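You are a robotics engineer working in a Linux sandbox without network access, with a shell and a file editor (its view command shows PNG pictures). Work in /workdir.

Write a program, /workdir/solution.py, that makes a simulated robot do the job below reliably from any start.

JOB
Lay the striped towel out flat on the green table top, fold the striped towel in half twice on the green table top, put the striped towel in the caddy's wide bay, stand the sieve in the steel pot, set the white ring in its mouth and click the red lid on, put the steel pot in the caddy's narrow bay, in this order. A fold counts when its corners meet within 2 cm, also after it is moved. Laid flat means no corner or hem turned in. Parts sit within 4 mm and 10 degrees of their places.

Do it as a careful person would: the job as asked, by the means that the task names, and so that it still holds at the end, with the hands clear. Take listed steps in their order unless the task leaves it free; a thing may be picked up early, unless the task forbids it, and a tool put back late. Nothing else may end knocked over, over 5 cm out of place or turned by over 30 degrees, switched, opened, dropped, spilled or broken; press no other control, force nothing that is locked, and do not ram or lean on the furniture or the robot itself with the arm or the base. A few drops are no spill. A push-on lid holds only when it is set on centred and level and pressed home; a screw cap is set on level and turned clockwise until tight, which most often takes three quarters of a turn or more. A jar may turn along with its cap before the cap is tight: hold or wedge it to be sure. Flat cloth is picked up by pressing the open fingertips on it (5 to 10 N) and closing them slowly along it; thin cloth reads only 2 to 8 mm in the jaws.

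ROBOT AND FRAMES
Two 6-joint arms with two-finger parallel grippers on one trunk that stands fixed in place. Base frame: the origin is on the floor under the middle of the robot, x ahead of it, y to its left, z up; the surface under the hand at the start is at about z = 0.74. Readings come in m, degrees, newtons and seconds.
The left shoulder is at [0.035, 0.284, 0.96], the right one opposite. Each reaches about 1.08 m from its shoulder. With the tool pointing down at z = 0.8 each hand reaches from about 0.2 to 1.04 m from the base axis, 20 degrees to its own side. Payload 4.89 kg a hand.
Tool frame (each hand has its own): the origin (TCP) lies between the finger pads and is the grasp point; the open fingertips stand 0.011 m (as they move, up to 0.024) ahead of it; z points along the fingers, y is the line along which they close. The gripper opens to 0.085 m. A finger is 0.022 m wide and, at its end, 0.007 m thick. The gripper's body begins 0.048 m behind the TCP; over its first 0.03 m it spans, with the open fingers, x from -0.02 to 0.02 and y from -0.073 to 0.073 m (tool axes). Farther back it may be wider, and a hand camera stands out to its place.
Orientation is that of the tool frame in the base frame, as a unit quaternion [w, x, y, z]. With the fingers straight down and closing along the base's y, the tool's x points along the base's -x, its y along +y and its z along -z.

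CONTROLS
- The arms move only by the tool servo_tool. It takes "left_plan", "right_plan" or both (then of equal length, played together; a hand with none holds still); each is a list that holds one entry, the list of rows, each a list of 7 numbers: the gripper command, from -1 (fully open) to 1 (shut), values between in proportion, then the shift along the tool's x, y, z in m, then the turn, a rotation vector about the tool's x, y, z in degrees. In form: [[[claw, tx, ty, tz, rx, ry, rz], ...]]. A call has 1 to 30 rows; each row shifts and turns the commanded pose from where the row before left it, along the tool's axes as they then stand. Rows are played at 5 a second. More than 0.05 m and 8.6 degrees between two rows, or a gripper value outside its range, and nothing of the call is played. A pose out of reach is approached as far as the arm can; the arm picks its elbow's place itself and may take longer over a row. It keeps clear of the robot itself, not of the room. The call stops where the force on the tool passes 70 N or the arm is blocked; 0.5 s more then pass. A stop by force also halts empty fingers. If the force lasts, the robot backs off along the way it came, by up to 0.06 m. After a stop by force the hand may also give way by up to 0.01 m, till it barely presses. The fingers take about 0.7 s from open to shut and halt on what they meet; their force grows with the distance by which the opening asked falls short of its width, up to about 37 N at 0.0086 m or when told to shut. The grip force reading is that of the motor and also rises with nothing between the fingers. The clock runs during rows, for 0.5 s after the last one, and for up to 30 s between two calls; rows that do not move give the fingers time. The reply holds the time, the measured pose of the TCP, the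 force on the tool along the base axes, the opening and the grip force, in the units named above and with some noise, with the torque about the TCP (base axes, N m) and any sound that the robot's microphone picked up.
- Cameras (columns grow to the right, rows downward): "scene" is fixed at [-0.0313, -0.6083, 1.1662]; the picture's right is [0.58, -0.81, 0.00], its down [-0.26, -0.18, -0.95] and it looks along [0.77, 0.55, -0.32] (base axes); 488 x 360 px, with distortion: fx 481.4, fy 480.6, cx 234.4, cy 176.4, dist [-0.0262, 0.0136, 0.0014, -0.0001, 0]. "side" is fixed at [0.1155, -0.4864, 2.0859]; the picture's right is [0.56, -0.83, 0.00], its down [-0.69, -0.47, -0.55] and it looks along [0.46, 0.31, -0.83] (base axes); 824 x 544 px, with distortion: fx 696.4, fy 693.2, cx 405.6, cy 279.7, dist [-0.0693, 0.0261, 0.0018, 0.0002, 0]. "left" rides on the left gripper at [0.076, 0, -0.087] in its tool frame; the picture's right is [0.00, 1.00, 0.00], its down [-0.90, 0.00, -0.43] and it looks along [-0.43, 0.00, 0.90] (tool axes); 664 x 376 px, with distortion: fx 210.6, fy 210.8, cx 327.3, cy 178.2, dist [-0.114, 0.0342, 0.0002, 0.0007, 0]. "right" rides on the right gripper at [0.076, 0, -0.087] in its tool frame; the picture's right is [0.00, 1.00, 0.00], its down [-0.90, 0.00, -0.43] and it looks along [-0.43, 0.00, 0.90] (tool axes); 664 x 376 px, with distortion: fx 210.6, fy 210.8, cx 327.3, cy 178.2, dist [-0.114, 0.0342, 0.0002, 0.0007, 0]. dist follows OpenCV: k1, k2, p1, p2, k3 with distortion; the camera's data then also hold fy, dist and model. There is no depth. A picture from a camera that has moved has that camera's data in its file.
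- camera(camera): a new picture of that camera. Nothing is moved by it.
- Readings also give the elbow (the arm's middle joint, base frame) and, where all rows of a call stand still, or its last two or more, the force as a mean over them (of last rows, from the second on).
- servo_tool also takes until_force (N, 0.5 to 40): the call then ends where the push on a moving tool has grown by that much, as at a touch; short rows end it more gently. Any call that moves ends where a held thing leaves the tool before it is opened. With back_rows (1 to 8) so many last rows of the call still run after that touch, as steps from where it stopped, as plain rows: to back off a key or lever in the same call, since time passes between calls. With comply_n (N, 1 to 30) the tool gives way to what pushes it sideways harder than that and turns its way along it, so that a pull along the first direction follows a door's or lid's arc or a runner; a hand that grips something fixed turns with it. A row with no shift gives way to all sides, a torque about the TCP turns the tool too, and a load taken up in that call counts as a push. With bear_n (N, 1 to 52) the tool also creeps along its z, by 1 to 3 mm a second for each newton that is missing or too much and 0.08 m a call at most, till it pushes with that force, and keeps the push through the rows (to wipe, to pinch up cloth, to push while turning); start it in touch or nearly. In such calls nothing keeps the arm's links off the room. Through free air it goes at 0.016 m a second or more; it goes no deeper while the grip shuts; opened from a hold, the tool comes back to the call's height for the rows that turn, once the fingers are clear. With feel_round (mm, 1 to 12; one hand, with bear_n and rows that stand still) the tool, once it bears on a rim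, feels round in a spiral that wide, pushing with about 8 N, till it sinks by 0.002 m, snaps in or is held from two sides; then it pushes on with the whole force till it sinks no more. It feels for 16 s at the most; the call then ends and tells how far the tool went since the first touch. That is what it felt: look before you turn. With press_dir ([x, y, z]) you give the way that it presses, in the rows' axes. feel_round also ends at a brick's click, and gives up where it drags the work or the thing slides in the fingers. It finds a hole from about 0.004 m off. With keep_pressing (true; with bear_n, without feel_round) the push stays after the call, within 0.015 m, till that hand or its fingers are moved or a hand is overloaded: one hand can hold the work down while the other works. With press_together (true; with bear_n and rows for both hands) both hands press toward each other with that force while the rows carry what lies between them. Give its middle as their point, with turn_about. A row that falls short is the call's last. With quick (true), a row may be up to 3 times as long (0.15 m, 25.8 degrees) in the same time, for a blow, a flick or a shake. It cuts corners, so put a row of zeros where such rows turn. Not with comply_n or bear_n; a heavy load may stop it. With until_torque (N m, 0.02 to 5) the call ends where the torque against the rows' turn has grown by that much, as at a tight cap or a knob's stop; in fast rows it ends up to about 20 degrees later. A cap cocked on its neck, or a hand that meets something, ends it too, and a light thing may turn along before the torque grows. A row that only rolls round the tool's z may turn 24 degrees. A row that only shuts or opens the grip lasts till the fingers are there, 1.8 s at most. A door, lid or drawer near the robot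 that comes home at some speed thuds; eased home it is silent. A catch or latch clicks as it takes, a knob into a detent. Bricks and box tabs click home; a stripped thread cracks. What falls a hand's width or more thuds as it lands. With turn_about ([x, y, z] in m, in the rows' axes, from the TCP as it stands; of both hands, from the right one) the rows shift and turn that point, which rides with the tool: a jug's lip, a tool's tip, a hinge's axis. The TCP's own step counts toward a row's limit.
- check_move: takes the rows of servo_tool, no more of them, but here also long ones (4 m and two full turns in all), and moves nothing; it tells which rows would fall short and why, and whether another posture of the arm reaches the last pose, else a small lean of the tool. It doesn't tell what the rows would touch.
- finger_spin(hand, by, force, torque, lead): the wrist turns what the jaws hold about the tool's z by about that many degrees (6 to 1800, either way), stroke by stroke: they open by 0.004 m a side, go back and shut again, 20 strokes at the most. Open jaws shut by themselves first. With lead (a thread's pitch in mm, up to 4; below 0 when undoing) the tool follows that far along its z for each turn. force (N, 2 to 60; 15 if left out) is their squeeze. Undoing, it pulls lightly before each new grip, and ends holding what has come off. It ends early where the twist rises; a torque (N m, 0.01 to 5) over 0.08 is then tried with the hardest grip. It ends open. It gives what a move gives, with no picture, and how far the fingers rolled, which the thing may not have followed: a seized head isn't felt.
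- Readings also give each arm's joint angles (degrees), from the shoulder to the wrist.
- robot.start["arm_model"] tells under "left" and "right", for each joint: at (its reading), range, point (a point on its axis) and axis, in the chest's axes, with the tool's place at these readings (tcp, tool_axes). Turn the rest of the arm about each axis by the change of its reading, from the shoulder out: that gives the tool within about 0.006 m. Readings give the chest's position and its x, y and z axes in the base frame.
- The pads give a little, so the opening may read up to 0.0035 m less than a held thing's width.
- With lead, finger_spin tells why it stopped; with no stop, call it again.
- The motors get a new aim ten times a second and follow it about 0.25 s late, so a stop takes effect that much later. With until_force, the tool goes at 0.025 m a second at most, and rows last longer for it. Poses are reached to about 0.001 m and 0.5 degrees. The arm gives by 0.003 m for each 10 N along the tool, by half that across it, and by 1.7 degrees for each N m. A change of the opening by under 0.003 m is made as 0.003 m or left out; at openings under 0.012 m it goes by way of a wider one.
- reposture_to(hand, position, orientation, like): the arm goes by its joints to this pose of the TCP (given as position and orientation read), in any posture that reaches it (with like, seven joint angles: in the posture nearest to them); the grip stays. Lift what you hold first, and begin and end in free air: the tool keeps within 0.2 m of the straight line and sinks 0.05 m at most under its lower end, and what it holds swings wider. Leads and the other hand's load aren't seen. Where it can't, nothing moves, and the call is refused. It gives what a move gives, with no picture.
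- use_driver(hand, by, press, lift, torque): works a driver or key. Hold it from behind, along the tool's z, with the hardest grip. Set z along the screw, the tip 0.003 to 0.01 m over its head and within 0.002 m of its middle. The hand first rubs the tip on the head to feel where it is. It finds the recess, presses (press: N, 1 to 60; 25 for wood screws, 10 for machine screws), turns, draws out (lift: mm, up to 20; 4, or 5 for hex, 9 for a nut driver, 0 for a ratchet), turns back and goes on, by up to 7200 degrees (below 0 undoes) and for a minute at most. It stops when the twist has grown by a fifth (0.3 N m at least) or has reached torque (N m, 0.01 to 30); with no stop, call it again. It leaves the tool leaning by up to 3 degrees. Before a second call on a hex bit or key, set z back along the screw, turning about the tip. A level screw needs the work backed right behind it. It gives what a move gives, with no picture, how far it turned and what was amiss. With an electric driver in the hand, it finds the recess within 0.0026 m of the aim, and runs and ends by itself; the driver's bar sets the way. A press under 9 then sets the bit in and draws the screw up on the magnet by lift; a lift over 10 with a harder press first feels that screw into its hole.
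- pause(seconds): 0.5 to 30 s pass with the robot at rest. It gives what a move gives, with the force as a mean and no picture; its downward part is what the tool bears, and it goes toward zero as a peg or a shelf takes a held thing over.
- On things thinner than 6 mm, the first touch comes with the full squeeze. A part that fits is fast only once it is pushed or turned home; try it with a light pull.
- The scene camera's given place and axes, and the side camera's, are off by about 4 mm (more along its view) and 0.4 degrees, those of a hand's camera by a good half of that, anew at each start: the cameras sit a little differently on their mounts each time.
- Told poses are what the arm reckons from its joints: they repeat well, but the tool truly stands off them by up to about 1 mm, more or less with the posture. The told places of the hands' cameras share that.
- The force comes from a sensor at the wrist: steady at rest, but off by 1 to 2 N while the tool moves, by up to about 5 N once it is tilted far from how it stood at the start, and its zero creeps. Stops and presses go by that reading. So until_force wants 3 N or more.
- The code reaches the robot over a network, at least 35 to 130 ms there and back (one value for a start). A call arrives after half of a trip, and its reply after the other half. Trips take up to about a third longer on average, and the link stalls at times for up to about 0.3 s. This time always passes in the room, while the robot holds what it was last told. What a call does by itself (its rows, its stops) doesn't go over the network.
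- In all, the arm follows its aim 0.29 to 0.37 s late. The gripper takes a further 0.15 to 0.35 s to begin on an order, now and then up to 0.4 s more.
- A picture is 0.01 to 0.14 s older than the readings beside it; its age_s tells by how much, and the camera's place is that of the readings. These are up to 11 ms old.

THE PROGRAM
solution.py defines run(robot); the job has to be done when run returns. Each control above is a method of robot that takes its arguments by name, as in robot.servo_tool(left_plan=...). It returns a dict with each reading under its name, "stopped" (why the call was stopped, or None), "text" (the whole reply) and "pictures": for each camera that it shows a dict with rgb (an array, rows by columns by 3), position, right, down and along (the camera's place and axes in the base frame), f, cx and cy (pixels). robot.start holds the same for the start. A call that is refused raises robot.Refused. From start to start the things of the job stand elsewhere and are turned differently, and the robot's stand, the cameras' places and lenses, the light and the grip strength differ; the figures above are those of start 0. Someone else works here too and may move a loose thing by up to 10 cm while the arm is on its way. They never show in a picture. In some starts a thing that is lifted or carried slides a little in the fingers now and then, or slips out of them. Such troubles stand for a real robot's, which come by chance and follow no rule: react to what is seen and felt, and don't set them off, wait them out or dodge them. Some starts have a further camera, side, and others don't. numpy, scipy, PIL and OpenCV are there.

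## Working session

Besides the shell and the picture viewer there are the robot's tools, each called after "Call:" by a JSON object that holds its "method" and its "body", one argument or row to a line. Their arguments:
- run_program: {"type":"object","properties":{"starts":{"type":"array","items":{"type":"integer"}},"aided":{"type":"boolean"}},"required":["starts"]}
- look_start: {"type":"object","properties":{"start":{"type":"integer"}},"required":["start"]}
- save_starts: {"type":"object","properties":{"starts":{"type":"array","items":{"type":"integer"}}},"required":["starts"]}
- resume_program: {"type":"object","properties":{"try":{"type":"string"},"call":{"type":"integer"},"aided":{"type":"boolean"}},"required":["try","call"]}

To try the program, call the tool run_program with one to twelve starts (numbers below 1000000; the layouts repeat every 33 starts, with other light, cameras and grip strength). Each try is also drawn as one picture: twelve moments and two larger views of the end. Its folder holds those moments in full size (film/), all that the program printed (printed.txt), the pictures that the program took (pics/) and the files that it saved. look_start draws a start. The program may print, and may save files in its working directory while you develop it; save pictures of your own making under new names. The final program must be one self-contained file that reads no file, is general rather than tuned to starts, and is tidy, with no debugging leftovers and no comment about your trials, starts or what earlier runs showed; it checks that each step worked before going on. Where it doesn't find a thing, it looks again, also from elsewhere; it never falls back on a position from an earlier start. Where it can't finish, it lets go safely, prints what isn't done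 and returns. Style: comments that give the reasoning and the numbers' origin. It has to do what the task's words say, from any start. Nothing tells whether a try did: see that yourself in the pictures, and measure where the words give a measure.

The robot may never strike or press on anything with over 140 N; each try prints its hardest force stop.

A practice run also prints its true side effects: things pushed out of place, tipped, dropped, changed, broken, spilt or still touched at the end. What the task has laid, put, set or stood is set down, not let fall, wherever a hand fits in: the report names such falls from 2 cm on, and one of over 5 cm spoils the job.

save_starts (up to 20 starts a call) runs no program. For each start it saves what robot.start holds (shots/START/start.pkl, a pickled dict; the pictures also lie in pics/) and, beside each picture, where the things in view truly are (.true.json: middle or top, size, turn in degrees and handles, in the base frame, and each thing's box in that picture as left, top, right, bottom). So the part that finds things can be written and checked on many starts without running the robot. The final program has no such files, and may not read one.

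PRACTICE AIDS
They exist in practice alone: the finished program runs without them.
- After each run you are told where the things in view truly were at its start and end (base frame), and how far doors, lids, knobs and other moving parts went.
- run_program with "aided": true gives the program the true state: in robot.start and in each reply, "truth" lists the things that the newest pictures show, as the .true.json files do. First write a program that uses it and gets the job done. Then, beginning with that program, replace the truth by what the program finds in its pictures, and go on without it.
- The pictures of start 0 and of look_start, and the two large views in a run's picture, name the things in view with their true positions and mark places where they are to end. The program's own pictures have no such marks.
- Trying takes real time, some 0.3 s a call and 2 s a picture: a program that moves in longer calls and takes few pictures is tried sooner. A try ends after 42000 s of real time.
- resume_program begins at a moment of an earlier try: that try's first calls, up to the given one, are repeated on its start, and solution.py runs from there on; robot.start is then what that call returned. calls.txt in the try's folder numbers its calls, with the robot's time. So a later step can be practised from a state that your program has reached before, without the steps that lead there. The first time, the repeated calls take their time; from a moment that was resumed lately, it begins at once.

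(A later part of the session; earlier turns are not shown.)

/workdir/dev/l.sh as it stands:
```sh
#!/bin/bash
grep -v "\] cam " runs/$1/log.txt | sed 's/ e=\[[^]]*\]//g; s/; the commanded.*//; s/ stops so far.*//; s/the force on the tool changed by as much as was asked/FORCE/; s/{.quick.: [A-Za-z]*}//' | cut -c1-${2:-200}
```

```bash
cd /workdir && bash dev/l.sh 024_start9 | tail -42 | cut -c1-260; echo; bash dev/l.sh 024_start6 | tail -26 | cut -c1-260
```

```text
FOLD2 True [0.1411, 0.2052, 0.1333, 0.2032] 0.0048
[151] t=298.7 +1.9 4 rows  | l [0.5985, 0.4196, 1.0195] F=[-0.5, -0.5, 0.2] w=0.0853
caddy 0.008
caddy [0.892, -0.251] [-0.0, -1.0] [0.014600000344216824, 0.06849999725818634, 0.4611000120639801, 0.07069999724626541]
caddy 0.126
caddy [0.823, -0.222] [-1.0, 0.0] [0.0, 0.5881999731063843, 0.0, 0.0]
[152] t=300.4 +1.7 4 rows  | r [0.8683, -0.2502, 1.0329] F=[0.0, 1.4, 0.8] w=0.0853
   TRUE [[0.865, 0.123, 0.743], [0.859, 0.119, 0.743], [0.861, 0.131, 0.749], [0.857, 0.126, 0.746]] open 0.26 top 0.764 d01,23,03,12,02,13 [7, 7, 9, 14, 11, 8]
caddy 0.006
caddy [0.903, -0.251] [-0.0, -1.0] [0.07010000199079514, 0.01899999938905239, 0.05609999969601631, 0.6442000269889832]
[154] t=301.5 +1.1 1 rows  | l [0.5987, 0.4191, 1.0194] F=[-0.8, 0.1, 0.2] w=0.0853
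[155] t=303.8 +2.3 7 rows  | r [0.6936, 0.1648, 0.8216] F=[0.7, 1.1, 0.5] w=0.0
   TRUE [[0.865, 0.123, 0.743], [0.859, 0.119, 0.743], [0.861, 0.131, 0.749], [0.857, 0.126, 0.746]] open 0.26 top 0.764 d01,23,03,12,02,13 [7, 7, 9, 14, 11, 8]
   corner [0.6631, 0.089] vs guess [4.0, -2.0] vs true [-194.0, -37.0] bare 0.7222
[157] t=305.3 +1.5 3 rows  | r [0.6976, 0.1627, 0.7745] F=[0.3, 0.6, 1.0] w=0.0
[158] t=307.5 +2.2 7 rows {'bear_n': 4} | r [0.6278, 0.1523, 0.7683] F=[1.0, 0.6, 1.2] w=0.0
[159] t=308.6 +1.1 2 rows  | r [0.6278, 0.1523, 0.8278] F=[0.5, 0.7, 0.7] w=0.0
edge [np.float64(0.608)] [[0.6012, 0.1494]] 8.204
   lean right 90
[160] t=310.8 +2.2 7 rows  | r [0.5587, 0.143, 0.7554] F=[-0.7, 1.9, 3.1] w=0.0755
[161] t=313.2 +2.4 8 rows  | r [0.5869, 0.1472, 0.7798] F=[-0.6, 1.5, 2.0] w=0.0755
   TRUE [[0.822, 0.121, 0.744], [0.816, 0.117, 0.744], [0.813, 0.13, 0.751], [0.801, 0.121, 0.744]] open 0.27 top 0.758 d01,23,03,12,02,13 [7, 17, 21, 15, 15, 16]
[163] t=316.4 +3.2 9 rows  | r [0.5778, 0.146, 0.7447] F=[-0.7, 0.9, 2.5] w=0.0
   TRUE [[0.822, 0.121, 0.744], [0.816, 0.117, 0.744], [0.813, 0.13, 0.751], [0.801, 0.121, 0.744]] open 0.27 top 0.758 d01,23,03,12,02,13 [7, 17, 21, 15, 15, 16]
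[165] t=320.5 +4.1 12 rows  | r [0.5482, 0.1417, 0.8401] F=[-0.3, 1.2, 0.6] w=0.0751
[166] t=323.1 +2.6 5 rows  | r [0.7404, 0.1688, 0.8229] F=[0.1, 0.7, 0.9] w=0.0
[167] t=324.5 +1.4 3 rows  | r [0.7406, 0.169, 0.7756] F=[0.0, 1.0, 0.8] w=0.0
[168] t=326.6 +2.1 7 rows {'bear_n': 4} | r [0.7856, 0.1709, 0.769] F=[-0.7, 0.9, 1.6] w=0.0
[169] t=327.8 +1.2 2 rows  | r [0.7854, 0.1705, 0.8275] F=[-0.5, 1.5, -0.2] w=0.0
[170] t=330.2 +2.4 8 rows  | r [0.7719, 0.1614, 0.9755] F=[0.5, 1.7, 0.4] w=0.0853 | l [0.5987, 0.4194, 1.0192] F=[-0.7, 0.4, 0.1] w=0.0853
   TRUE [[0.831, 0.123, 0.743], [0.825, 0.119, 0.743], [0.823, 0.132, 0.75], [0.813, 0.123, 0.744]] open 0.27 top 0.758 d01,23,03,12,02,13 [7, 15, 18, 15, 14, 13]
STOWFAIL [0.1379, 0.1601, 0.14, 0.1866] 0.0071
[172] t=331.4 +1.2 1 rows  | l [0.5987, 0.4194, 1.0193] F=[-0.5, 0.3, 0.2] w=0.0853
[173] t=333.5 +2.1 7 rows  | r [0.6739, 0.1611, 0.8216] F=[-0.1, 0.4, 1.0] w=0.0
   TRUE [[0.831, 0.123, 0.743], [0.825, 0.119, 0.743], [0.823, 0.132, 0.75], [0.813, 0.123, 0.744]] open 0.27 top 0.758 d01,23,03,12,02,13 [7, 15, 18, 15, 14, 13]
   corner [0.624, 0.0807] vs guess [-21.0, -5.0] vs true [-189.0, -42.0] bare 0.5278
[175] t=336.0 +2.5 8 rows  | r [0.7719, 0.1611, 0.9752] F=[-0.2, 0.5, 0.0] w=0.0853 | l [0.5987, 0.4194, 1.0193] F=[-1.3, -0.2, 0.4] w=0.0853
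   TRUE [[0.831, 0.123, 0.743], [0.825, 0.119, 0.743], [0.823, 0.132, 0.75], [0.813, 0.123, 0.744]] open 0.27 top 0.758 d01,23,03,12,02,13 [7, 15, 18, 15, 14, 13]
STOWFAIL [0.1375, 0.1601, 0.1405, 0.1866] 0.007
[177] t=339.1 +3.1 6 rows  | r [0.9029, -0.213, 0.9808] F=[-0.5, 0.7, 1.3] w=0.0853 | l [0.598, 0.4207, 1.0194] F=[-0.7, -0.6, 0.4] w=0.0853
   TRUE [[0.831, 0.123, 0.743], [0.825, 0.119, 0.743], [0.823, 0.132, 0.75], [0.813, 0.123, 0.744]] open 0.27 top 0.758 d01,23,03,12,02,13 [7, 15, 18, 15, 14, 13]
STOWED False

   TRUE [[0.615, 0.21, 0.743], [0.636, 0.216, 0.746], [0.619, 0.212, 0.741], [0.626, 0.209, 0.743]] open 0.26 top 0.767 d01,23,03,12,02,13 [22, 8, 11, 18, 5, 13]
TURNED2 16 [0.1353, 0.2071, 0.1386, 0.2096] 0.003
[99] t=161.2 +1.1 1 rows  | l [0.5991, 0.4207, 1.0187] F=[0.0, -0.0, 0.1] w=0.0851
[100] t=163.3 +2.1 7 rows  | r [0.6796, 0.1562, 0.822] F=[0.6, -0.2, 0.9] w=0.0
   TRUE [[0.615, 0.21, 0.743], [0.636, 0.216, 0.746], [0.619, 0.212, 0.741], [0.626, 0.209, 0.743]] open 0.26 top 0.767 d01,23,03,12,02,13 [22, 8, 11, 18, 5, 13]
   corner [0.6551, 0.0821] vs guess [0.0, 3.0] vs true [29.0, -127.0] bare 0.6944
[102] t=164.7 +1.4 3 rows  | r [0.6796, 0.1599, 0.7743] F=[0.3, -0.8, 1.0] w=0.0
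[103] t=166.8 +2.1 7 rows {'bear_n': 4} | r [0.6282, 0.1449, 0.768] F=[0.9, -0.5, 2.2] w=0.0
[104] t=168.1 +1.3 3 rows  | r [0.6276, 0.1447, 0.8264] F=[0.5, -0.6, -0.2] w=0.0
edge [np.float64(0.6074999999999999)] [[0.5987, 0.1496]] 16.0239
   lean right 90
[105] t=170.2 +2.1 7 rows  | r [0.5573, 0.1381, 0.7545] F=[1.4, 2.6, 2.5] w=0.0752
[106] t=172.4 +2.2 8 rows  | r [0.5839, 0.1453, 0.7785] F=[2.2, 2.1, 2.1] w=0.0752
   TRUE [[0.58, 0.2, 0.742], [0.599, 0.205, 0.746], [0.585, 0.202, 0.738], [0.592, 0.199, 0.742]] open 0.26 top 0.764 d01,23,03,12,02,13 [20, 9, 12, 16, 7, 10]
[108] t=175.6 +3.2 9 rows  | r [0.5759, 0.143, 0.7437] F=[2.5, 1.8, 2.0] w=0.0007
   TRUE [[0.581, 0.201, 0.745], [0.599, 0.205, 0.748], [0.585, 0.202, 0.738], [0.592, 0.199, 0.743]] open 0.26 top 0.764 d01,23,03,12,02,13 [19, 9, 11, 17, 8, 10]
[110] t=177.1 +1.5 30 rows  | r [0.5894, 0.1466, 0.7732] F=[0.6, 1.1, 0.5] w=0.0 !! stopped in row 5 (right hand): the held thing left the tool
   TRUE [[0.585, 0.2, 0.757], [0.599, 0.204, 0.749], [0.586, 0.202, 0.739], [0.593, 0.2, 0.744]] open 0.25 top 0.764 d01,23,03,12,02,13 [17, 9, 15, 17, 18, 9]
   TRUE [[0.585, 0.2, 0.757], [0.599, 0.204, 0.749], [0.586, 0.202, 0.739], [0.593, 0.2, 0.744]] open 0.25 top 0.764 d01,23,03,12,02,13 [17, 9, 15, 17, 18, 9]
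[113] t=183.4 +6.3 27 rows  | r [0.8043, -0.1542, 0.7834] F=[-0.7, -0.2, 1.1] w=0.0
   TRUE [[0.581, 0.2, 0.742], [0.599, 0.205, 0.746], [0.586, 0.203, 0.738], [0.593, 0.2, 0.742]] open 0.26 top 0.764 d01,23,03,12,02,13 [19, 9, 12, 15, 7, 9]
[115] t=186.2 +2.8 8 rows  | r [0.785, -0.154, 0.8538] F=[-0.4, 0.0, 0.1] w=0.02
   TRUE [[0.581, 0.2, 0.742], [0.599, 0.205, 0.746], [0.586, 0.203, 0.738], [0.593, 0.2, 0.742]] open 0.26 top 0.764 d01,23,03,12,02,13 [19, 9, 12, 15, 7, 9]
[117] t=188.5 +2.3 8 rows  | r [0.8946, -0.169, 0.9794] F=[0.1, -0.6, 1.0] w=0.0851 | l [0.6, 0.4203, 1.0189] F=[0.2, -0.5, -0.1] w=0.0851
   TRUE [[0.581, 0.2, 0.742], [0.599, 0.205, 0.746], [0.586, 0.203, 0.738], [0.593, 0.2, 0.742]] open 0.26 top 0.764 d01,23,03,12,02,13 [19, 9, 12, 15, 7, 9]
STOWED True
```

```bash
cd /workdir && cat dev/pick2.py; ls runs/024_start9/pics | tail -14; ls runs/024_start9 | tail; cat src/z_debug.py
```

```text
import cv2,numpy as np,sys,glob,os,re
sys.path.insert(0,'dev'); from util import tile
# pick2.py RUN cols scale MARK occurrence offsets(comma; pictures counted from the mark, negative = before) [starts]
run,cols,sc,mark,occ,offs=sys.argv[1],int(sys.argv[2]),float(sys.argv[3]),sys.argv[4],int(sys.argv[5]),[int(x) for x in sys.argv[6].split(',')]
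crop=[int(x) for x in os.environ.get('CROP','110,270,230,430').split(',')]
ims=[]
for d in sorted(glob.glob(f'runs/{run}_start*'),key=lambda d:int(d.split('start')[-1])):
    s=d.split('start')[-1]
    if sys.argv[7:] and s not in sys.argv[7:]: continue
    pics=sorted(glob.glob(f'{d}/pics/*.png'),key=lambda f:int(os.path.basename(f).split('_')[0])); pics=[p for p in pics if not os.path.basename(p).startswith('000')]
    k=0; hits=[]
    for l in open(f'{d}/log.txt'):
        if re.match(mark,l): hits.append(k)
        if re.match(r'\[\d+\] cam (\w+)',l): k+=1
    if not -len(hits)<=occ<len(hits): continue
    for o in offs:
        if hits[occ]+o>=len(pics): continue
        f=pics[hits[occ]+o]; im=cv2.imread(f)
        im=im[crop[0]:crop[1],crop[2]:crop[3]] if im.shape[1]==664 else cv2.resize(im,(crop[3]-crop[2],crop[1]-crop[0]),interpolation=cv2.INTER_AREA)
        im=cv2.resize(im,None,fx=sc,fy=sc,interpolation=cv2.INTER_CUBIC); cv2.putText(im,s+' '+os.path.basename(f)[:-4],(4,14),0,0.45,(0,255,255),1); ims.append(im)
cv2.imwrite('dev/m.png',tile(ims,cols))
189_right.json
189_right.png
196_right.json
196_right.png
198_right.json
198_right.png
206_right.json
206_right.png
209_right.json
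209_right.png
211_right.json
211_right.png
213_right.json
213_right.png
v079.png
v098.png
v122.png
v128.png
v130.png
v132.png
v150.png
v171.png
v176.png
v178.png
def draw_towel(t, corners=(), label='', marks=(), box=(0.58,1.14,-0.14,0.58), k=1.0):
    v=t.view; im=v.rgb[:,:,::-1].copy(); im[~v.seen]//=3
    im=cv2.resize(im,None,fx=k,fy=k,interpolation=cv2.INTER_CUBIC)
    P=lambda xy:(int(round(((xy[1]-v.origin[1])/v.cell+.5)*k-.5)),int(round(((xy[0]-v.origin[0])/v.cell+.5)*k-.5)))
    if t.found:
        cv2.polylines(im,[np.array([P(p) for p in t.rim])],True,(255,0,255),1)
        for c in corners:
            cv2.line(im,P(c.xy),P(c.xy+0.03*c.short),(0,0,255),1); cv2.line(im,P(c.xy),P(c.xy+0.05*c.long),(0,255,255),1)
            cv2.putText(im,f'{c.score:.2f}',P(c.xy-0.02*c.inward-[0,0.02]),0,0.35,(0,0,0),1)
    for m in marks: cv2.circle(im,P(m),3,(0,0,255),1)
    a=P((box[0],box[2])); b=P((box[1],box[3])); im=im[max(a[1],0):b[1],max(a[0],0):b[0]].copy()
    cv2.putText(im,label,(3,12),0,0.4,(0,0,0),3); cv2.putText(im,label,(3,12),0,0.4,(0,255,255),1)
    return im


import time as _time, os as _os, json as _json
np.set_printoptions(precision=4, suppress=True, linewidth=200)
_DBG = {'n': 0, 't': 0.0, 'k': 0, 'quiet': False}
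RESUME = False
VAR = {}
def log(*a):
    if _DBG['quiet']: return
    with open('log.txt', 'a') as f:
        print(*[np.round(x, 4).tolist() if isinstance(x, (np.ndarray, np.floating, float)) else x for x in a], file=f)
def dbg_call(arms, what, hands):
    r = arms.reply; _DBG['n'] += 1
    extra = [l for l in r['text'].split('\n') if not l.startswith(('left_', 'right_', 'chest', 'time_s')) and 'joints allow' not in l]
    log(f"[{_DBG['n']}] t={r['time_s']} +{r['time_s']-_DBG['t']:.1f} {what}", *[f"| {h[0]} {r[h+'_position']} e={np.round(1000*(arms.pose(h)[0]-arms.aim[h][0]),1).tolist()} F={np.round(arms.force(h),1).tolist()} w={r[h+'_gripper_width']}" for h in hands], *(['!!', r['stopped']] if r['stopped'] else []), *extra)
    _DBG['t'] = r['time_s']
def dbg_picture(camera, r):
    _DBG['n'] += 1; log(f"[{_DBG['n']}] cam {camera}")
    _DBG['truth'] = {x['name']: x for x in r.get('truth', [])}
    for x in r.get('truth', []):
        if 'towel' in x['name'] and not _DBG.get('notowel'):
            c = np.array(x['own_corners']); d = lambda i, j: round(1000*dist(c[i], c[j]))
            log('   TRUE', c, 'open', x['lies_open'], 'top', x['top_z'], 'd01,23,03,12,02,13', [d(0,1), d(2,3), d(0,3), d(1,2), d(0,2), d(1,3)])
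def dbg_truth(arms):
    if 'truth' in arms.robot.start: arms.picture('scene')
def dbg_towel(t, name=''):
    _DBG['k'] += 1
    tr = _DBG.get('truth', {}).get('striped towel')
    cv2.imwrite(f"v{_DBG['n']:03d}.png", draw_towel(t, t.corners() if t.found else (), f"{_DBG['n']} {t.area/0.108:.2f}" if t.found else '', marks=tr['own_corners'] if tr else (), k=1.5))
_PN = {'sieve': 'brass sieve', 'ring': 'splash ring', 'lid': 'washer lid', 'pot': 'steel pot'}
def dbg_part(part, xy):
    t = _DBG.get('truth', {}).get(_PN[part.name])
    if t: log('   PART', part.name, 'err mm', np.round(1000*(xy - t['centre'][:2]), 1))
def dbg_parts(arms):
    if 'truth' not in arms.robot.start: return
    arms.picture('right')
    for k, n in _PN.items():
        t = _DBG['truth'].get(n)
        if t: log('   TRUE', k, t['centre'], t['tilt'], t['foot_top_z'])
def dbg_pics(arms, cams):
    for c in cams:
        try: arms.picture(c)
        except Exception as e: log('nocam', c)
def dbg_corner(view, cloth, guess, corner, bare):
    tr = _DBG.get('truth', {}).get('striped towel')
    im = view.rgb[:, :, ::-1].copy(); k = 2
    im = cv2.resize(im, None, fx=k, fy=k, interpolation=cv2.INTER_CUBIC)
    P = lambda xy: (int(round(((xy[1]-view.origin[1])/view.cell+.5)*k-.5)), int(round(((xy[0]-view.origin[0])/view.cell+.5)*k-.5)))
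    cv2.polylines(im, [np.array([P(p) for p in view.place(outline(cloth))])], True, (255, 0, 255), 1)
    cv2.circle(im, P(corner), 5, (0, 255, 255), 1)
    err = ''
    if tr:
        for c in tr['own_corners']: cv2.circle(im, P(c), 3, (0, 0, 255), 1)
        err = np.round(1000*min((corner - c[:2] for c in tr['own_corners']), key=np.linalg.norm))
    log('   corner', corner, 'vs guess', np.round(1000*(corner-guess)), 'vs true', err, 'bare', bare)
    cv2.imwrite(f"c{_DBG['n']:03d}.png", im)
```

```bash
cd /workdir && cat src/c_see.py
```

```text
# ----------------------------------------------------------------------------------------------
# Seeing the table: a hand camera's picture is redrawn as a map of a level plane.
# ----------------------------------------------------------------------------------------------

# Where the open gripper stands in its own camera's picture (left half; the right is its mirror).
OWN_FINGER = np.array([(0, 376), (0, 362), (122, 262), (172, 246), (226, 198), (263, 198),
                       (263, 252), (246, 292), (262, 303), (332, 303), (332, 376)])


def disc(radius_px):
    size = 2 * int(round(radius_px)) + 1
    return cv2.getStructuringElement(cv2.MORPH_ELLIPSE, (size, size))


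def grow(mask, radius_px):
    return cv2.dilate(mask.astype(np.uint8), disc(radius_px)) > 0


def shrink(mask, radius_px):
    return cv2.erode(mask.astype(np.uint8), disc(radius_px)) > 0


def blobs(mask, least_px):
    count, labels, stats, _ = cv2.connectedComponentsWithStats(mask.astype(np.uint8))
    return [labels == i for i in range(1, count) if stats[i, cv2.CC_STAT_AREA] >= least_px]


def outline(mask):
    """The (row, column) pixels round the mask's largest blob."""
    contours, _ = cv2.findContours(mask.astype(np.uint8), cv2.RETR_EXTERNAL, cv2.CHAIN_APPROX_NONE)
    return max(contours, key=cv2.contourArea)[:, 0, ::-1]


def filled(mask):
    out = np.zeros(mask.shape, np.uint8)
    contours, _ = cv2.findContours(mask.astype(np.uint8), cv2.RETR_EXTERNAL, cv2.CHAIN_APPROX_NONE)
    cv2.drawContours(out, contours, -1, 1, -1)
    return out > 0


class Map:
    """A picture redrawn on the plane at height z; rows run along x, columns along y.

    Colours are judged by logarithms of channel ratios, taken relative to the table's own colour,
    which drops out brightness, shadows and the camera's colour cast.
    """

    def __init__(self, picture, z=TABLE_Z + 0.002, box=(0.5, 1.26, -0.56, 0.86), cell=0.002, jaws_open=True):
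        self.origin, self.cell = np.array([box[0], box[2]]), cell
        self.eye = np.asarray(picture["position"], float)
        xs, ys = np.arange(box[0], box[1], cell), np.arange(box[2], box[3], cell)
        self.xy = np.stack(np.meshgrid(xs, ys, indexing="ij"), -1)
        points = np.dstack([self.xy, np.full(self.xy.shape[:2], z)])
        uv = np.nan_to_num(project(picture, points), nan=-9).astype(np.float32)
        rgb = picture["rgb"]
        free = np.ones(rgb.shape[:2], np.uint8)
        mirror = np.array([rgb.shape[1] - 9, 0]) + OWN_FINGER * [-1, 1]
        for side in (OWN_FINGER, mirror) if jaws_open else ():
            cv2.fillPoly(free, [side.astype(np.int32)], 0)
        self.seen = shrink(cv2.remap(free, uv, None, cv2.INTER_NEAREST), 1)
        self.rgb = cv2.remap(rgb, uv, None, cv2.INTER_LINEAR)
        green, warm, light = self.tones(self.rgb)
        g, w, li = self.tones(rgb)
        top = (g > 0.1) & (w < 0.25) & (li > np.log(50)) & (free > 0)
        if top.sum() < 500:
            top = free > 0
        self.green = green / max(np.median(g[top]), 0.1)    # 1 on the table, 0 on grey and blue
        self.warm = warm - np.median(w[top])                # red over blue
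        self.light = light - np.median(li[top])
        self.table = self.seen & (self.green > 0.5) & (np.abs(self.warm) < 0.27)
        self.brass = (self.green > 0.55) & (self.warm > 0.27)
        self.red = (self.green < -1.2) & (self.warm > 0.7)

    @staticmethod
    def tones(rgb):
        r, g, b = np.moveaxis(np.log(cv2.GaussianBlur(rgb.astype(np.float32), (0, 0), 0.6) + 4), -1, 0)
        return g - (r + b) / 2, r - b, (r + g + b) / 3

    def px(self, metres):
        return metres / self.cell

    def place(self, pixels):
        return self.origin + np.asarray(pixels) * self.cell

    def sample(self, layer, xy):
        """The layer's values at places (any shape, last axis x and y)."""
        i = np.rint((np.asarray(xy) - self.origin) / self.cell).astype(int)
        return layer[np.clip(i[..., 0], 0, layer.shape[0] - 1), np.clip(i[..., 1], 0, layer.shape[1] - 1)]

    def cloth(self):
        """What is white or blue, or a stain on white; specks and lines under 4 mm are left out."""
        # Stains are as warm as wood or yellow cloth, but under 4 cm across.
        others = blobs(self.seen & (self.warm > 0.36), 0.0015 / self.cell ** 2)
        cloth = ((self.green < 0.5) | (self.light > 0.4) | (self.warm < -0.33)) & self.seen & (self.light > -0.75)
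        if others:
            cloth &= ~grow(np.any(others, 0), self.px(0.002))
        return grow(shrink(cloth, self.px(0.002)), self.px(0.002)) & cloth

    def front_edge(self, y):
        """The x of the table's front edge near y. The camera has to be over the table: from in front,
        the edge's face and the shelf below it would be taken for the top."""
        top = self.top() & self.table & (np.abs(self.xy[..., 1] - y) < 0.2)
        return float(np.percentile(self.xy[top.argmax(0), 0, 0][top.any(0)], 30)) - self.cell / 2

    def top(self):
        """The table top with all that stands on it: the hull of the large green patches."""
        patches = blobs(shrink(self.table, self.px(0.006)), 0.01 / self.cell ** 2)
        out = np.zeros(self.table.shape, np.uint8)
        if patches:
            points = np.argwhere(grow(np.any(patches, 0), self.px(0.006)))[:, ::-1]
            cv2.fillConvexPoly(out, cv2.convexHull(points.astype(np.int32)), 1)
        return out > 0


# ----------------------------------------------------------------------------------------------
# Seeing the towel
# ----------------------------------------------------------------------------------------------

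# Measured on the flat towel: its size, and the band that holds the two blue stripes, as distances
# from a short hem.
TOWEL_LONG, TOWEL_SHORT = 0.40, 0.27
STRIPES = (0.025, 0.053)


def patch(us, vs):
    return np.array([(u, v) for u in us for v in vs]) / 1000


class Corner:
    """A corner of the towel, with the directions in which its short and its long hem leave it."""

    def __init__(self, xy, short, long, score):
        self.xy, self.short, self.long, self.score = xy, short, long, score
        self.inward = unit(short + long)


class Towel:
    """The towel's silhouette in a map: the blob of cloth that has most blue."""

    def __init__(self, view):
        self.view = view
        top = view.top()
        cloth = view.cloth() & top
        self.blue = cloth & (view.warm < -0.25) & (view.green < 0.6)
        # In a heap the stripes may all be hidden; then the largest bright blob is taken.
        bright = cloth & (view.light > 0.25)
        worth = [((b & self.blue).sum() + 0.02 * (b & bright).sum(), b) for b in blobs(cloth, 0.004 / view.cell ** 2)]
        merit, best = max(worth, key=lambda w: w[0], default=(0, None))
        self.found = merit * view.cell ** 2 > 1e-4
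        if not self.found:
            return
        self.mask = filled(best)
        self.blue &= self.mask
        self.white = self.mask & ~self.blue
        self.bare = view.seen & ~self.mask
        self.rim = view.place(outline(self.mask))
        self.area = self.mask.sum() * view.cell ** 2
        self.centre = view.xy[self.mask].mean(0)
        self.whole = not (grow(self.mask, 4) & ~view.seen).any()
        self.obstacles = shrink(top & view.seen & ~view.table & ~grow(self.mask, view.px(0.008)), 1)

    def share(self, layer, origin, u, v, points):
        """The share of a patch (in the axes u and v from origin) that lies on the layer."""
        return float(self.view.sample(layer, origin + points[:, :1] * u + points[:, 1:] * v).mean())

    def corners(self):
        """Corners on the silhouette, best first.

        A corner shows a white hem, then the stripes running out at the long hem, and table along
        both hems. That pattern is tried at every convex place of the rim, in every direction and
        mirrored; the product of the parts' shares is the score.
        """
        inner = np.arange(5, 30, 6)
        parts = [(self.white, patch(inner, (5, 10, 15, 20)), 1.0),
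                 (self.blue, patch(inner, (28, 31, 46, 49)), 0.85),
                 (self.white, patch(inner, (59, 65)), 1.0),
                 (self.bare, patch(np.arange(-2, 32, 6), (-5, -10)), 1.0),
                 (self.bare, patch((-5, -10), np.arange(0, 54, 7)), 1.0)]
        ring = np.array([heading(a) for a in range(0, 360, 20)]) * 0.012
        convex = self.view.sample(self.mask, self.rim[:, None] + ring).mean(1) < 0.42
        spots = self.rim[convex]
        angles = np.arange(0, 360, 6)
        u = np.array([heading(a) for a in angles] * 2)
        v = np.array([heading(a + side) for side in (90, -90) for a in angles])
        score = np.ones((len(spots), len(u)))
        for layer, points, full in parts:
            offsets = points[None, :, :1] * u[:, None] + points[None, :, 1:] * v[:, None]
            score *= np.minimum(1, self.view.sample(layer, spots[:, None, None] + offsets).mean(-1) / full)
        out = []
        while score.size and score.max() > 0.3:
            i = score.max(1).argmax()
            near = np.linalg.norm(spots - spots[i], axis=1) < 0.03
            best = score[i].max()
            # Neighbouring places and directions that fit about as well are averaged.
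            same = (u @ u[score[i].argmax()] > 0.9) & (v @ v[score[i].argmax()] > 0.9)
            weight = np.maximum(score - 0.85 * best, 0) * near[:, None] * same
            short = unit(weight.sum(0) @ u)
            out.append(Corner(weight.sum(1) @ spots / weight.sum(), short, unit(weight.sum(0) @ v), best))
            score[near] = 0
        return out

    def tip(self, xy):
        """A place on the rim as a makeshift corner that points away from the cloth round it."""
        near = self.view.xy[self.mask & (np.linalg.norm(self.view.xy - xy, axis=-1) < 0.04)]
        inward = bearing(near.mean(0) - xy)
        return Corner(np.asarray(xy, float), heading(inward - 45), heading(inward + 45), 0.0)

    def tips(self):
        """The silhouette's outermost places, farthest from its middle first."""
        places = [self.rim[(self.rim @ heading(a)).argmax()] for a in range(0, 360, 45)]
        return [self.tip(p) for p in sorted(places, key=lambda p: -dist(p, self.centre))]

    def stripe_run(self, corner):
        """How much of the two stripes runs on unbroken from a corner; 1 is the whole short hem."""
        _, labels = cv2.connectedComponents(self.blue.astype(np.uint8), connectivity=4)
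        points = patch((10, 20, 30), np.arange(22, 58, 2))
        own = np.unique(self.view.sample(labels, corner.xy + points[:, :1] * corner.short + points[:, 1:] * corner.long))
        run = (self.view.xy[np.isin(labels, own[own > 0])] - corner.xy) @ corner.short
        counts = np.histogram(run, np.arange(0.01, TOWEL_SHORT - 0.02, 0.01))[0]
        return float(np.minimum(1, counts / max(1, 0.85 * np.median(counts[:8]))).mean())

    def long_hems(self, corners):
        """Pairs (left, right) of corners with a straight long hem between them, best first.

        The far end need not look like a corner: it is enough that the silhouette comes to a point
        there. Of two flaps, the one whose stripes are whole lies on top and lifts off freely.
        """
        out = []
        for c in corners:
            if c.score < 0.45:
                continue
            reach = (self.rim - c.xy) @ c.long
            reach[np.abs((self.rim - c.xy) @ c.short) > 0.065] = 0
            ends = [e for e in corners if abs(dist(e.xy, c.xy) - TOWEL_LONG) < 0.025 and e.score > 0.45
                    and unit(e.xy - c.xy) @ c.long > 0.98 and e.long @ c.long < -0.9]
            end = ends[0] if ends else self.tip(self.rim[reach.argmax()])
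            along = unit(end.xy - c.xy)
            inward = across(along) * np.sign(across(along) @ c.short)
            covered = self.share(self.mask, c.xy, along, inward, patch(np.arange(30, 350, 10), (18,)))
            striped = self.share(self.blue, end.xy, -along, inward, patch(np.arange(15, 70, 3), (0, 6, 12, 18)))
            log('   cand', c.xy, round(c.score, 2), dist(end.xy, c.xy), covered, striped, self.stripe_run(c))  #DBG
            # An end that shows stripes may be curled in further than one that doesn't.
            if not (-0.06 if striped > 0.07 else -0.03) < dist(end.xy, c.xy) - TOWEL_LONG < 0.04 or covered < 0.9:
                continue
            end = Corner(end.xy, inward, -along, end.score)
            merit = 0.2 * c.score + end.score + 6 * self.stripe_run(c) + 0.2 * (striped > 0.07)
            # The hem that trailed behind in the last lay is the near one, and the likelier to be clean.
            merit += 0.4 * (inward[0] > 0.9) - 30 * max(0, TOWEL_LONG + 0.005 - dist(end.xy, c.xy)) * (end.score > 0)
            if abs(along[1]) > 0.3:
                out.append((merit, sorted((c, end), key=lambda k: -k.xy[1])))
        return [pair for _, pair in sorted(out, key=lambda o: -o[0])]

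    def frame(self):
        """The corners of the four-sided figure fitted to the rim: near right, near left, far left,
        far right. Lines are fitted to the middle of each side, as the corners are blurred."""
        box = cv2.boxPoints(cv2.minAreaRect((self.rim * 1000).astype(np.float32))).astype(float) / 1000
        box = box[np.argsort([bearing(p - box.mean(0)) % 360 for p in box])][[2, 1, 0, 3]]
        lines = []
        for a, b in zip(box, np.roll(box, -1, 0)):
            u = unit(b - a)
            along, off = (self.rim - a) @ u / dist(a, b), np.abs((self.rim - a) @ across(u))
            side = self.rim[(along > 0.05) & (along < 0.95) & (off < 0.025)]
            if len(side) < 5:
                return box
            ux, uy, x, y = cv2.fitLine((side * 1000).astype(np.float32), cv2.DIST_L1, 0, 0.01, 0.01).ravel()
            lines.append((across([ux, uy]), across([ux, uy]) @ [x, y] / 1000))
        return np.array([np.linalg.solve([m[0], n[0]], [m[1], n[1]]) for m, n in zip(lines[-1:] + lines, lines)], float)

    def misfit(self):
        """How far the rim falls short of the fitted figure: at its corners, and anywhere along it."""
        frame = self.frame()
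        sides = np.concatenate([np.linspace(a, b, 30) for a, b in zip(frame, np.roll(frame, -1, 0))])
        gaps = np.linalg.norm(sides[:, None] - self.rim, axis=-1).min(1)
        return gaps[::30], gaps.max()

    def flat(self):
        frame = self.frame()
        sides = np.sort(np.linalg.norm(frame - np.roll(frame, -1, 0), axis=1))
        wanted = np.array([TOWEL_SHORT, TOWEL_SHORT, TOWEL_LONG, TOWEL_LONG]) * 1.03
        log('flat?', sides.astype(float), *self.misfit(), np.array([c.score for c in self.corners()]), dist(frame[0], frame[2]) - dist(frame[1], frame[3]))  #DBG
        return np.abs(sides - wanted).max() < 0.012 and self.misfit()[1] < 0.011


def corner_near(picture, guess, pointing, z, front):
    """From a close picture: the corner of the cloth near `guess` that points along `pointing`, or None."""
    box = (guess[0] - 0.08, guess[0] + 0.08, guess[1] - 0.08, guess[1] + 0.08)
    view = Map(picture, z, box, cell=0.001, jaws_open=False)
    # The steel things are as grey as the cloth, so only the patch that lies behind the corner counts.
    behind = np.linalg.norm(view.xy - guess + 0.025 * unit(pointing), axis=-1) < 0.02
    cloth = max(blobs(view.cloth() & (view.xy[..., 0] > front), 0.0005 / view.cell ** 2), key=lambda b: (b & behind).sum(), default=None)
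    if cloth is None:
        return None
    cloth &= np.linalg.norm(view.xy - guess, axis=-1) < 0.045
    if not cloth.any():
        return None
    points = view.xy[cloth]
    reach = points @ unit(pointing)
    # Blur rounds the corner off by about 2 mm.
    corner = points[reach > reach.max() - 0.0015].mean(0) + 0.002 * unit(pointing)
    # Round a true corner about a quarter is cloth, and most of the rest is bare table.
    ring = corner + 0.012 * np.array([heading(a) for a in range(0, 360, 10)])
    bare = view.sample(view.table, ring) | (ring[:, 0] < front + 0.002)
    dbg_corner(view, cloth, guess, corner, bare.mean())  #DBG
    return corner if bare.mean() > 0.4 and dist(corner, guess) < 0.04 else None


def edge_near(picture, front, y):
    """From a close picture taken over the table: the x of its front edge at y, or `front` if it is hidden."""
    view = Map(picture, TABLE_Z, (front - 0.015, front + 0.015, y - 0.01, y + 0.01), cell=0.0005, jaws_open=False)
    on_top = view.table.mean(1) > 0.5
    # The floor's colour bleeds 2 mm into the top's.
    return front - 0.017 + view.cell * (~on_top).sum() if on_top[-6:].all() and not on_top[2:8].any() else front
```

```bash
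cd /workdir && CROP=60,330,170,490 python3 dev/pick2.py 024 6 0.8 'STOWED' 0 -7,-6,-5,-3,-2,-1 1 4 16 18 9 6
```

```text
(no output)
```

View /workdir/dev/m.png

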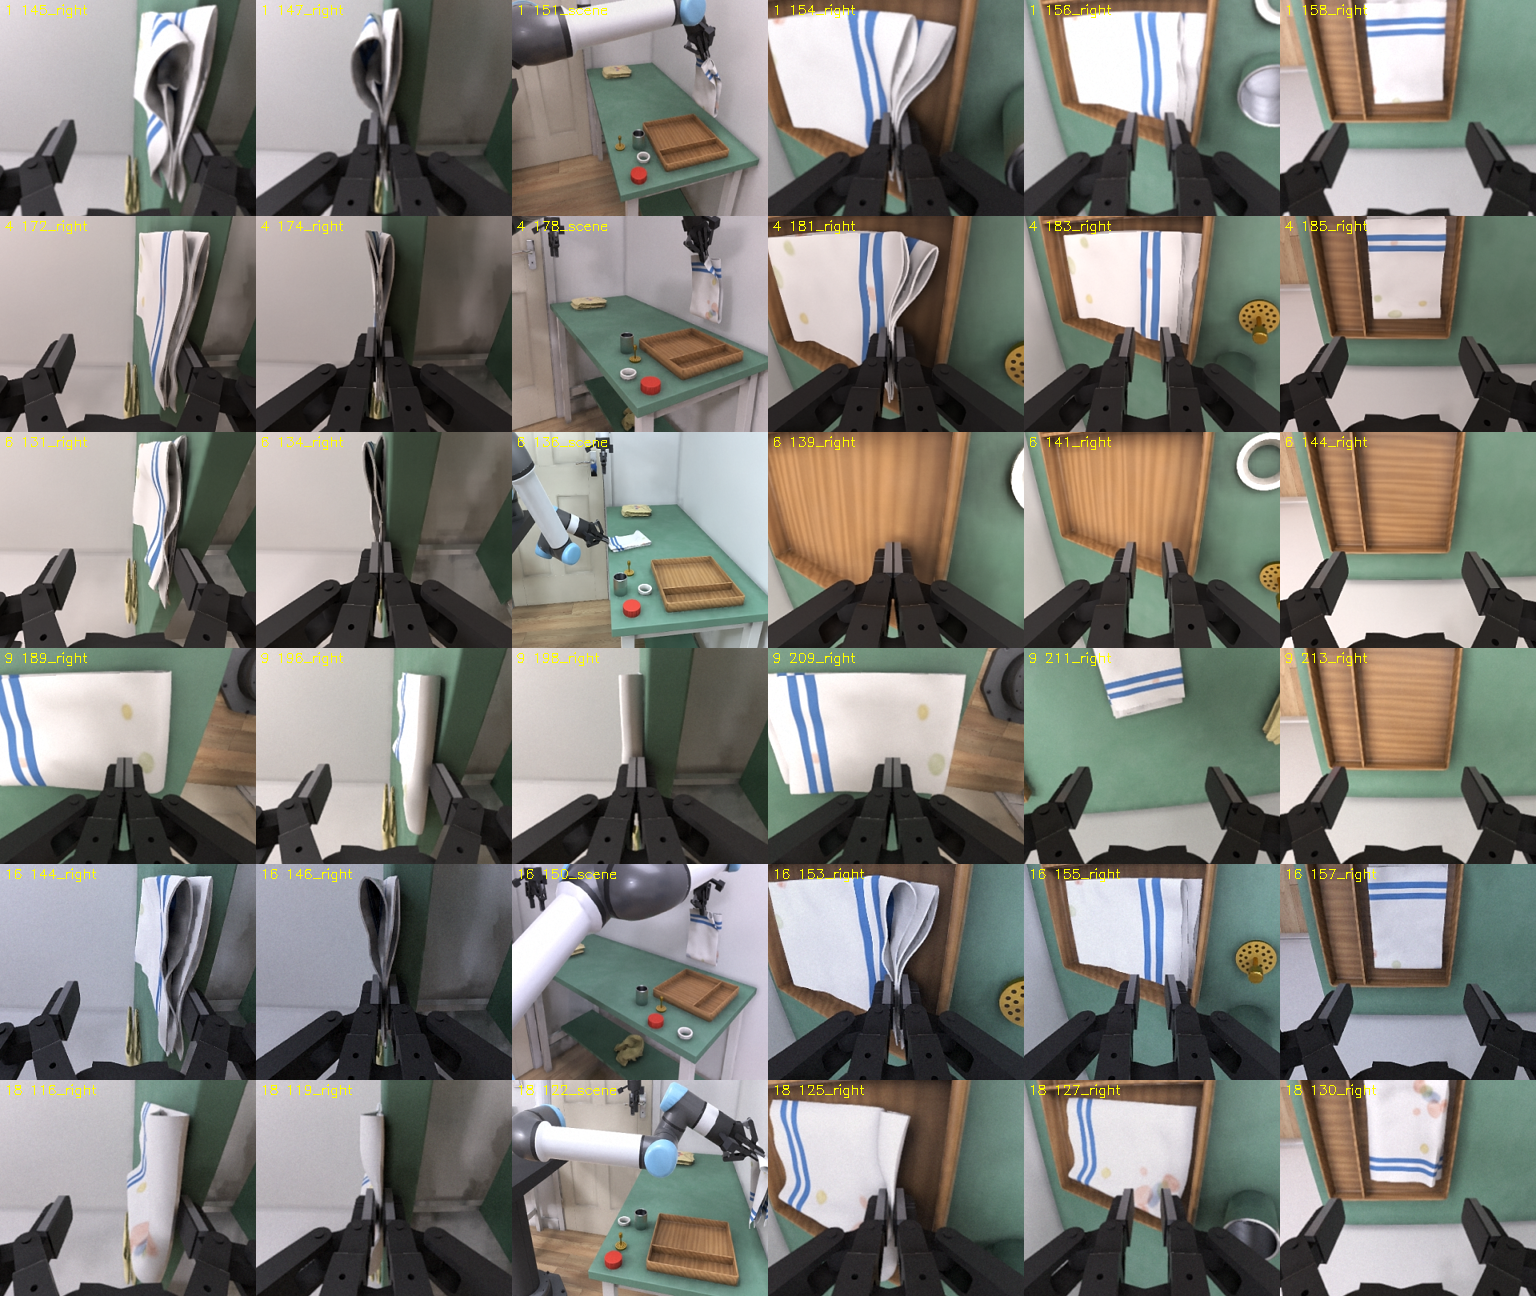

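```bash
cd /workdir && cat src/b_move.py; for s in 1 3 4 6 8 9 11 12 16 18 26; do echo "== $s"; awk '/^FOLD2/{f=1} f' runs/024_start$s/log.txt | grep -B1 -A0 "bear_n" | sed 's/e=\[[^]]*\]//' | grep "^\[" | cut -c1-150; done
```

```text
# ----------------------------------------------------------------------------------------------
# Moving
# ----------------------------------------------------------------------------------------------

class To:
    """A waypoint. What is left out stays as it is; `rows` is the least time, in fifths of a second."""

    def __init__(self, p=None, axes=None, opening=None, rows=1):
        self.p, self.axes, self.opening, self.rows = p, axes, opening, rows


class Arms:
    """Turns waypoints in the base frame into servo_tool's rows and keeps the latest readings."""

    def __init__(self, robot):
        self.robot, self.reply = robot, robot.start
        self.aim = {h: self.pose(h) for h in HANDS}
        self.opening = {h: min(OPEN, self.width(h)) for h in HANDS}
        self.opening = {h: 0.0 if self.reply[h + '_gripper_force'] > 20 else self.opening[h] for h in HANDS}  #DBG

    def pose(self, hand):
        w, x, y, z = self.reply[hand + "_orientation"]
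        return np.array(self.reply[hand + "_position"]), Rotation.from_quat([x, y, z, w]).as_matrix()

    def width(self, hand):
        return self.reply[hand + "_gripper_width"]

    def force(self, hand):
        return np.array(self.reply.get(hand + "_mean force", self.reply[hand + "_ft_force"]))

    def heard(self):
        return " ".join(line for line in self.reply["text"].splitlines() if line.startswith("heard"))

    def picture(self, camera):
        reply = self.robot.camera(camera=camera)
        dbg_picture(camera, reply)  #DBG
        return reply["pictures"][camera]

    def pause(self, seconds=0.5):
        self.reply = self.robot.pause(seconds=seconds)
        dbg_call(self, 'pause', HANDS)  #DBG

    def rows(self, ways, quick):
        """The rows for {hand: [To, ...]}, with the hands' legs in step; the aims go along with them.

        Tilt and yaw are blended apart, which keeps the wrist off its stop, and wherever a pose on the
        way would be out of reach the hand leans until it isn't.
        """
        # A little under servo_tool's limits of 0.05 m and 8.6 degrees a row; quick rows may be longer.
        step, swing = (0.09, 20.0) if quick else (0.045, 8.3)
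        rows = {h: [] for h in ways}

        def play(goals):
            spins = {h: Rotation.from_matrix(self.aim[h][1].T @ g[1]).as_rotvec(degrees=True) for h, g in goals.items()}
            count = max(1, int(np.ceil(max(dist(s, 0) for s in spins.values()) / swing)))
            for hand, (p, axes, opening) in goals.items():
                shift, now = (p - self.aim[hand][0]) / count, self.aim[hand][1]
                for width in np.linspace(self.opening[hand], opening, count + 1)[1:]:
                    claw = np.clip(1 - 2 * width / OPEN, -1, 1)
                    rows[hand].append([float(v) for v in (claw, *(now.T @ shift), *(spins[hand] / count))])
                    now = now @ Rotation.from_rotvec(spins[hand] / count, degrees=True).as_matrix()
                self.aim[hand], self.opening[hand] = (p, axes), opening

        for i in range(max(map(len, ways.values()))):
            legs, count = {}, 1
            for hand, way in ways.items():
                to = way[i] if i < len(way) else To()
                start = (*self.aim[hand], self.opening[hand])
                end = [old if new is None else np.asarray(new, float) for old, new in zip(start, (to.p, to.axes, to.opening))]
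                legs[hand] = [np.hstack([p, *tilt_and_yaw(hand, p, axes), width]) for p, axes, width in (start, end)]
                change = legs[hand][1] - legs[hand][0]
                twist = np.hypot(np.degrees(dist(change[3:6], 0)), change[6])
                count = max(count, to.rows, int(np.ceil(max(dist(change[:3], 0) / step, 1.1 * twist / swing))))
            for part in np.linspace(0, 1, count + 1)[1:]:
                goals = {}
                for hand, (start, end) in legs.items():
                    x = start + part * (end - start)
                    axes = Rotation.from_rotvec(x[3:6]).as_matrix() @ hand_axes(x[6])
                    goals[hand] = x[:3], within_reach(hand, x[:3], axes, spare=0.006), x[7]
                play(goals)
        return rows

    def move(self, ways, **options):
        """Plays {hand: [To, ...]}. True if nothing cut the move short."""
        rows = self.rows(ways, options.get("quick"))
        whole = True
        for first in range(0, len(next(iter(rows.values()))), 30):
            plans = {h + "_plan": [r[first:first + 30]] for h, r in rows.items()}
            self.reply = self.robot.servo_tool(**plans, **options)
            dbg_call(self, f'{len(next(iter(plans.values()))[0])} rows {options or ""}', ways)  #DBG
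            if self.reply["stopped"] or "out of reach" in self.reply["text"]:
                whole = False
                break
        for hand in ways:
            # Rows go on from the robot's last aim, not from the reading, so the aim is only taken
            # from the reading where the two have parted by more than the arm's lag.
            p, axes = self.pose(hand)
            off = dist(p, self.aim[hand][0])
            twist = np.degrees(Rotation.from_matrix(axes.T @ self.aim[hand][1]).magnitude())
            if "bear_n" in options:
                self.aim[hand] = p + 0.0003 * options["bear_n"] * axes[:, 2], self.aim[hand][1]
            elif not whole or off > 0.008 or twist > 3:
                self.aim[hand] = p, axes
                whole = False
        return whole


== 1
[105] t=180.9 +1.3 3 rows  | r [0.7411, 0.1758, 0.7658]  F=[0.5, -0.4, 0.5] w=0.0692
[106] t=187.7 +6.8 30 rows {'bear_n': 4} | r [0.7386, 0.1757, 0.7602]  F=[0.3, -0.6, 4.2] w=0.0696
[107] t=188.8 +1.1 2 rows {'bear_n': 4} | r [0.7386, 0.1759, 0.7601]  F=[1.1, -0.9, 4.4] w=0.0696
[114] t=196.7 +1.4 3 rows  | r [0.6807, 0.1712, 0.7744]  F=[0.2, -0.3, 0.2] w=0.0
[115] t=198.8 +2.1 7 rows {'bear_n': 4} | r [0.6267, 0.1691, 0.7675]  F=[1.7, 0.0, 4.7] w=0.0
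== 3
[106] t=189.4 +1.5 3 rows  | r [0.6903, 0.1698, 0.7739]  F=[0.0, 0.2, 0.2] w=0.0
[107] t=191.6 +2.2 7 rows {'bear_n': 4} | r [0.6253, 0.1587, 0.7669]  F=[1.9, 0.2, 3.9] w=0.0
== 4
[128] t=229.6 +1.4 3 rows  | r [0.7482, 0.1724, 0.7661]  F=[-0.6, 0.2, 0.2] w=0.0693
[129] t=236.5 +6.9 30 rows {'bear_n': 4} | r [0.7397, 0.1725, 0.7598]  F=[0.0, -0.5, 3.9] w=0.0696
[130] t=237.7 +1.2 2 rows {'bear_n': 4} | r [0.7398, 0.1729, 0.7597]  F=[0.0, -0.2, 4.7] w=0.0696
[137] t=246.4 +1.6 3 rows  | r [0.6817, 0.1675, 0.7741]  F=[-0.2, -0.3, 0.1] w=0.0
[138] t=248.6 +2.2 7 rows {'bear_n': 4} | r [0.6302, 0.1667, 0.7672]  F=[1.0, -0.1, 3.1] w=0.0
== 6
[87] t=139.6 +1.3 3 rows  | r [0.7491, 0.178, 0.7667]  F=[0.1, -0.8, 1.6] w=0.07
[88] t=146.3 +6.7 30 rows {'bear_n': 4} | r [0.7394, 0.1783, 0.7592]  F=[0.2, -1.3, 4.7] w=0.0704
[89] t=147.3 +1.0 2 rows {'bear_n': 4} | r [0.7394, 0.1784, 0.7592]  F=[1.3, -0.1, 4.7] w=0.0704
[94] t=154.7 +1.3 3 rows  | r [0.7304, 0.1744, 0.7675]  F=[1.2, -0.7, 0.9] w=0.0704
[95] t=156.8 +2.1 7 rows {'bear_n': 4} | r [0.7399, 0.1746, 0.7594]  F=[0.2, -1.3, 3.9] w=0.0704
[102] t=164.7 +1.4 3 rows  | r [0.6796, 0.1599, 0.7743]  F=[0.3, -0.8, 1.0] w=0.0
[103] t=166.8 +2.1 7 rows {'bear_n': 4} | r [0.6282, 0.1449, 0.768]  F=[0.9, -0.5, 2.2] w=0.0
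== 8
[154] t=296.7 +2.4 3 rows  | r [0.6938, 0.168, 0.7736]  F=[0.0, 0.0, -0.2] w=0.0
[155] t=298.9 +2.2 7 rows {'bear_n': 4} | r [0.6262, 0.1576, 0.767]  F=[1.7, 0.3, 4.4] w=0.0
== 9
[157] t=305.3 +1.5 3 rows  | r [0.6976, 0.1627, 0.7745]  F=[0.3, 0.6, 1.0] w=0.0
[158] t=307.5 +2.2 7 rows {'bear_n': 4} | r [0.6278, 0.1523, 0.7683]  F=[1.0, 0.6, 1.2] w=0.0
[167] t=324.5 +1.4 3 rows  | r [0.7406, 0.169, 0.7756]  F=[0.0, 1.0, 0.8] w=0.0
[168] t=326.6 +2.1 7 rows {'bear_n': 4} | r [0.7856, 0.1709, 0.769]  F=[-0.7, 0.9, 1.6] w=0.0
== 11
[108] t=167.5 +1.2 3 rows  | r [0.7517, 0.1852, 0.7674]  F=[0.1, -0.2, 1.2] w=0.0699
[109] t=174.2 +6.7 30 rows {'bear_n': 4} | r [0.7413, 0.1868, 0.7594]  F=[-0.2, -0.6, 5.1] w=0.0705
[110] t=175.2 +1.0 2 rows {'bear_n': 4} | r [0.7409, 0.1869, 0.7596]  F=[-0.1, -0.3, 3.3] w=0.0699
[115] t=183.2 +1.2 3 rows  | r [0.7382, 0.1856, 0.7664]  F=[0.0, 0.0, 0.4] w=0.0696
[116] t=185.3 +2.1 7 rows {'bear_n': 4} | r [0.7419, 0.1852, 0.7598]  F=[-0.4, -0.4, 3.4] w=0.0696
[123] t=192.5 +1.3 3 rows  | r [0.6885, 0.1828, 0.7737]  F=[0.2, 0.0, 0.3] w=0.0
[124] t=194.6 +2.1 7 rows {'bear_n': 4} | r [0.6268, 0.1823, 0.7669]  F=[1.2, 0.1, 3.6] w=0.0
== 12
[104] t=166.3 +1.2 3 rows  | r [0.7486, 0.1752, 0.7663]  F=[-0.1, -0.5, 0.2] w=0.0701
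[105] t=173.0 +6.7 30 rows {'bear_n': 4} | r [0.7395, 0.1759, 0.7594]  F=[-0.3, -0.9, 4.5] w=0.0704
[106] t=174.0 +1.0 2 rows {'bear_n': 4} | r [0.7391, 0.1759, 0.7594]  F=[0.0, -0.2, 4.8] w=0.0704
[113] t=181.5 +1.3 3 rows  | r [0.6799, 0.1704, 0.7739]  F=[-0.1, -0.1, 0.3] w=0.0
[114] t=183.6 +2.1 7 rows {'bear_n': 4} | r [0.6262, 0.1692, 0.7669]  F=[1.5, -0.1, 3.6] w=0.0
== 16
[105] t=174.9 +1.3 3 rows  | r [0.7434, 0.1746, 0.7666]  F=[0.1, 0.3, 0.3] w=0.0706
[106] t=181.7 +6.8 30 rows {'bear_n': 4} | r [0.7403, 0.1749, 0.7596]  F=[0.0, -0.6, 3.6] w=0.0706
[107] t=182.8 +1.1 2 rows {'bear_n': 4} | r [0.7401, 0.1747, 0.7595]  F=[-0.7, 0.6, 3.9] w=0.0706
[114] t=190.9 +1.5 3 rows  | r [0.681, 0.1728, 0.7737]  F=[0.4, -0.1, 0.2] w=0.0
[115] t=193.1 +2.2 7 rows {'bear_n': 4} | r [0.6264, 0.1711, 0.7672]  F=[1.7, 0.4, 3.8] w=0.0
== 18
[89] t=147.6 +1.5 3 rows  | r [0.7522, 0.1623, 0.7742]  F=[0.7, -0.5, 0.0] w=0.0
[90] t=149.7 +2.1 7 rows {'bear_n': 4} | r [0.676, 0.1486, 0.7682]  F=[2.1, -0.8, 4.1] w=0.0
== 26
[89] t=145.6 +2.3 3 rows  | r [0.7443, 0.1797, 0.7666]  F=[-0.4, 0.8, 1.1] w=0.0704
[90] t=152.3 +6.7 30 rows {'bear_n': 4} | r [0.7391, 0.1806, 0.7591]  F=[-0.5, 0.9, 3.8] w=0.0704
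[91] t=153.4 +1.1 2 rows {'bear_n': 4} | r [0.7392, 0.1802, 0.7591]  F=[-0.6, 0.6, 3.4] w=0.0704
[98] t=162.4 +1.4 3 rows  | r [0.6834, 0.1759, 0.7737]  F=[-0.3, 0.6, 0.1] w=0.0
[99] t=164.5 +2.1 7 rows {'bear_n': 4} | r [0.627, 0.1743, 0.7669]  F=[0.6, 0.1, 3.8] w=0.0
```

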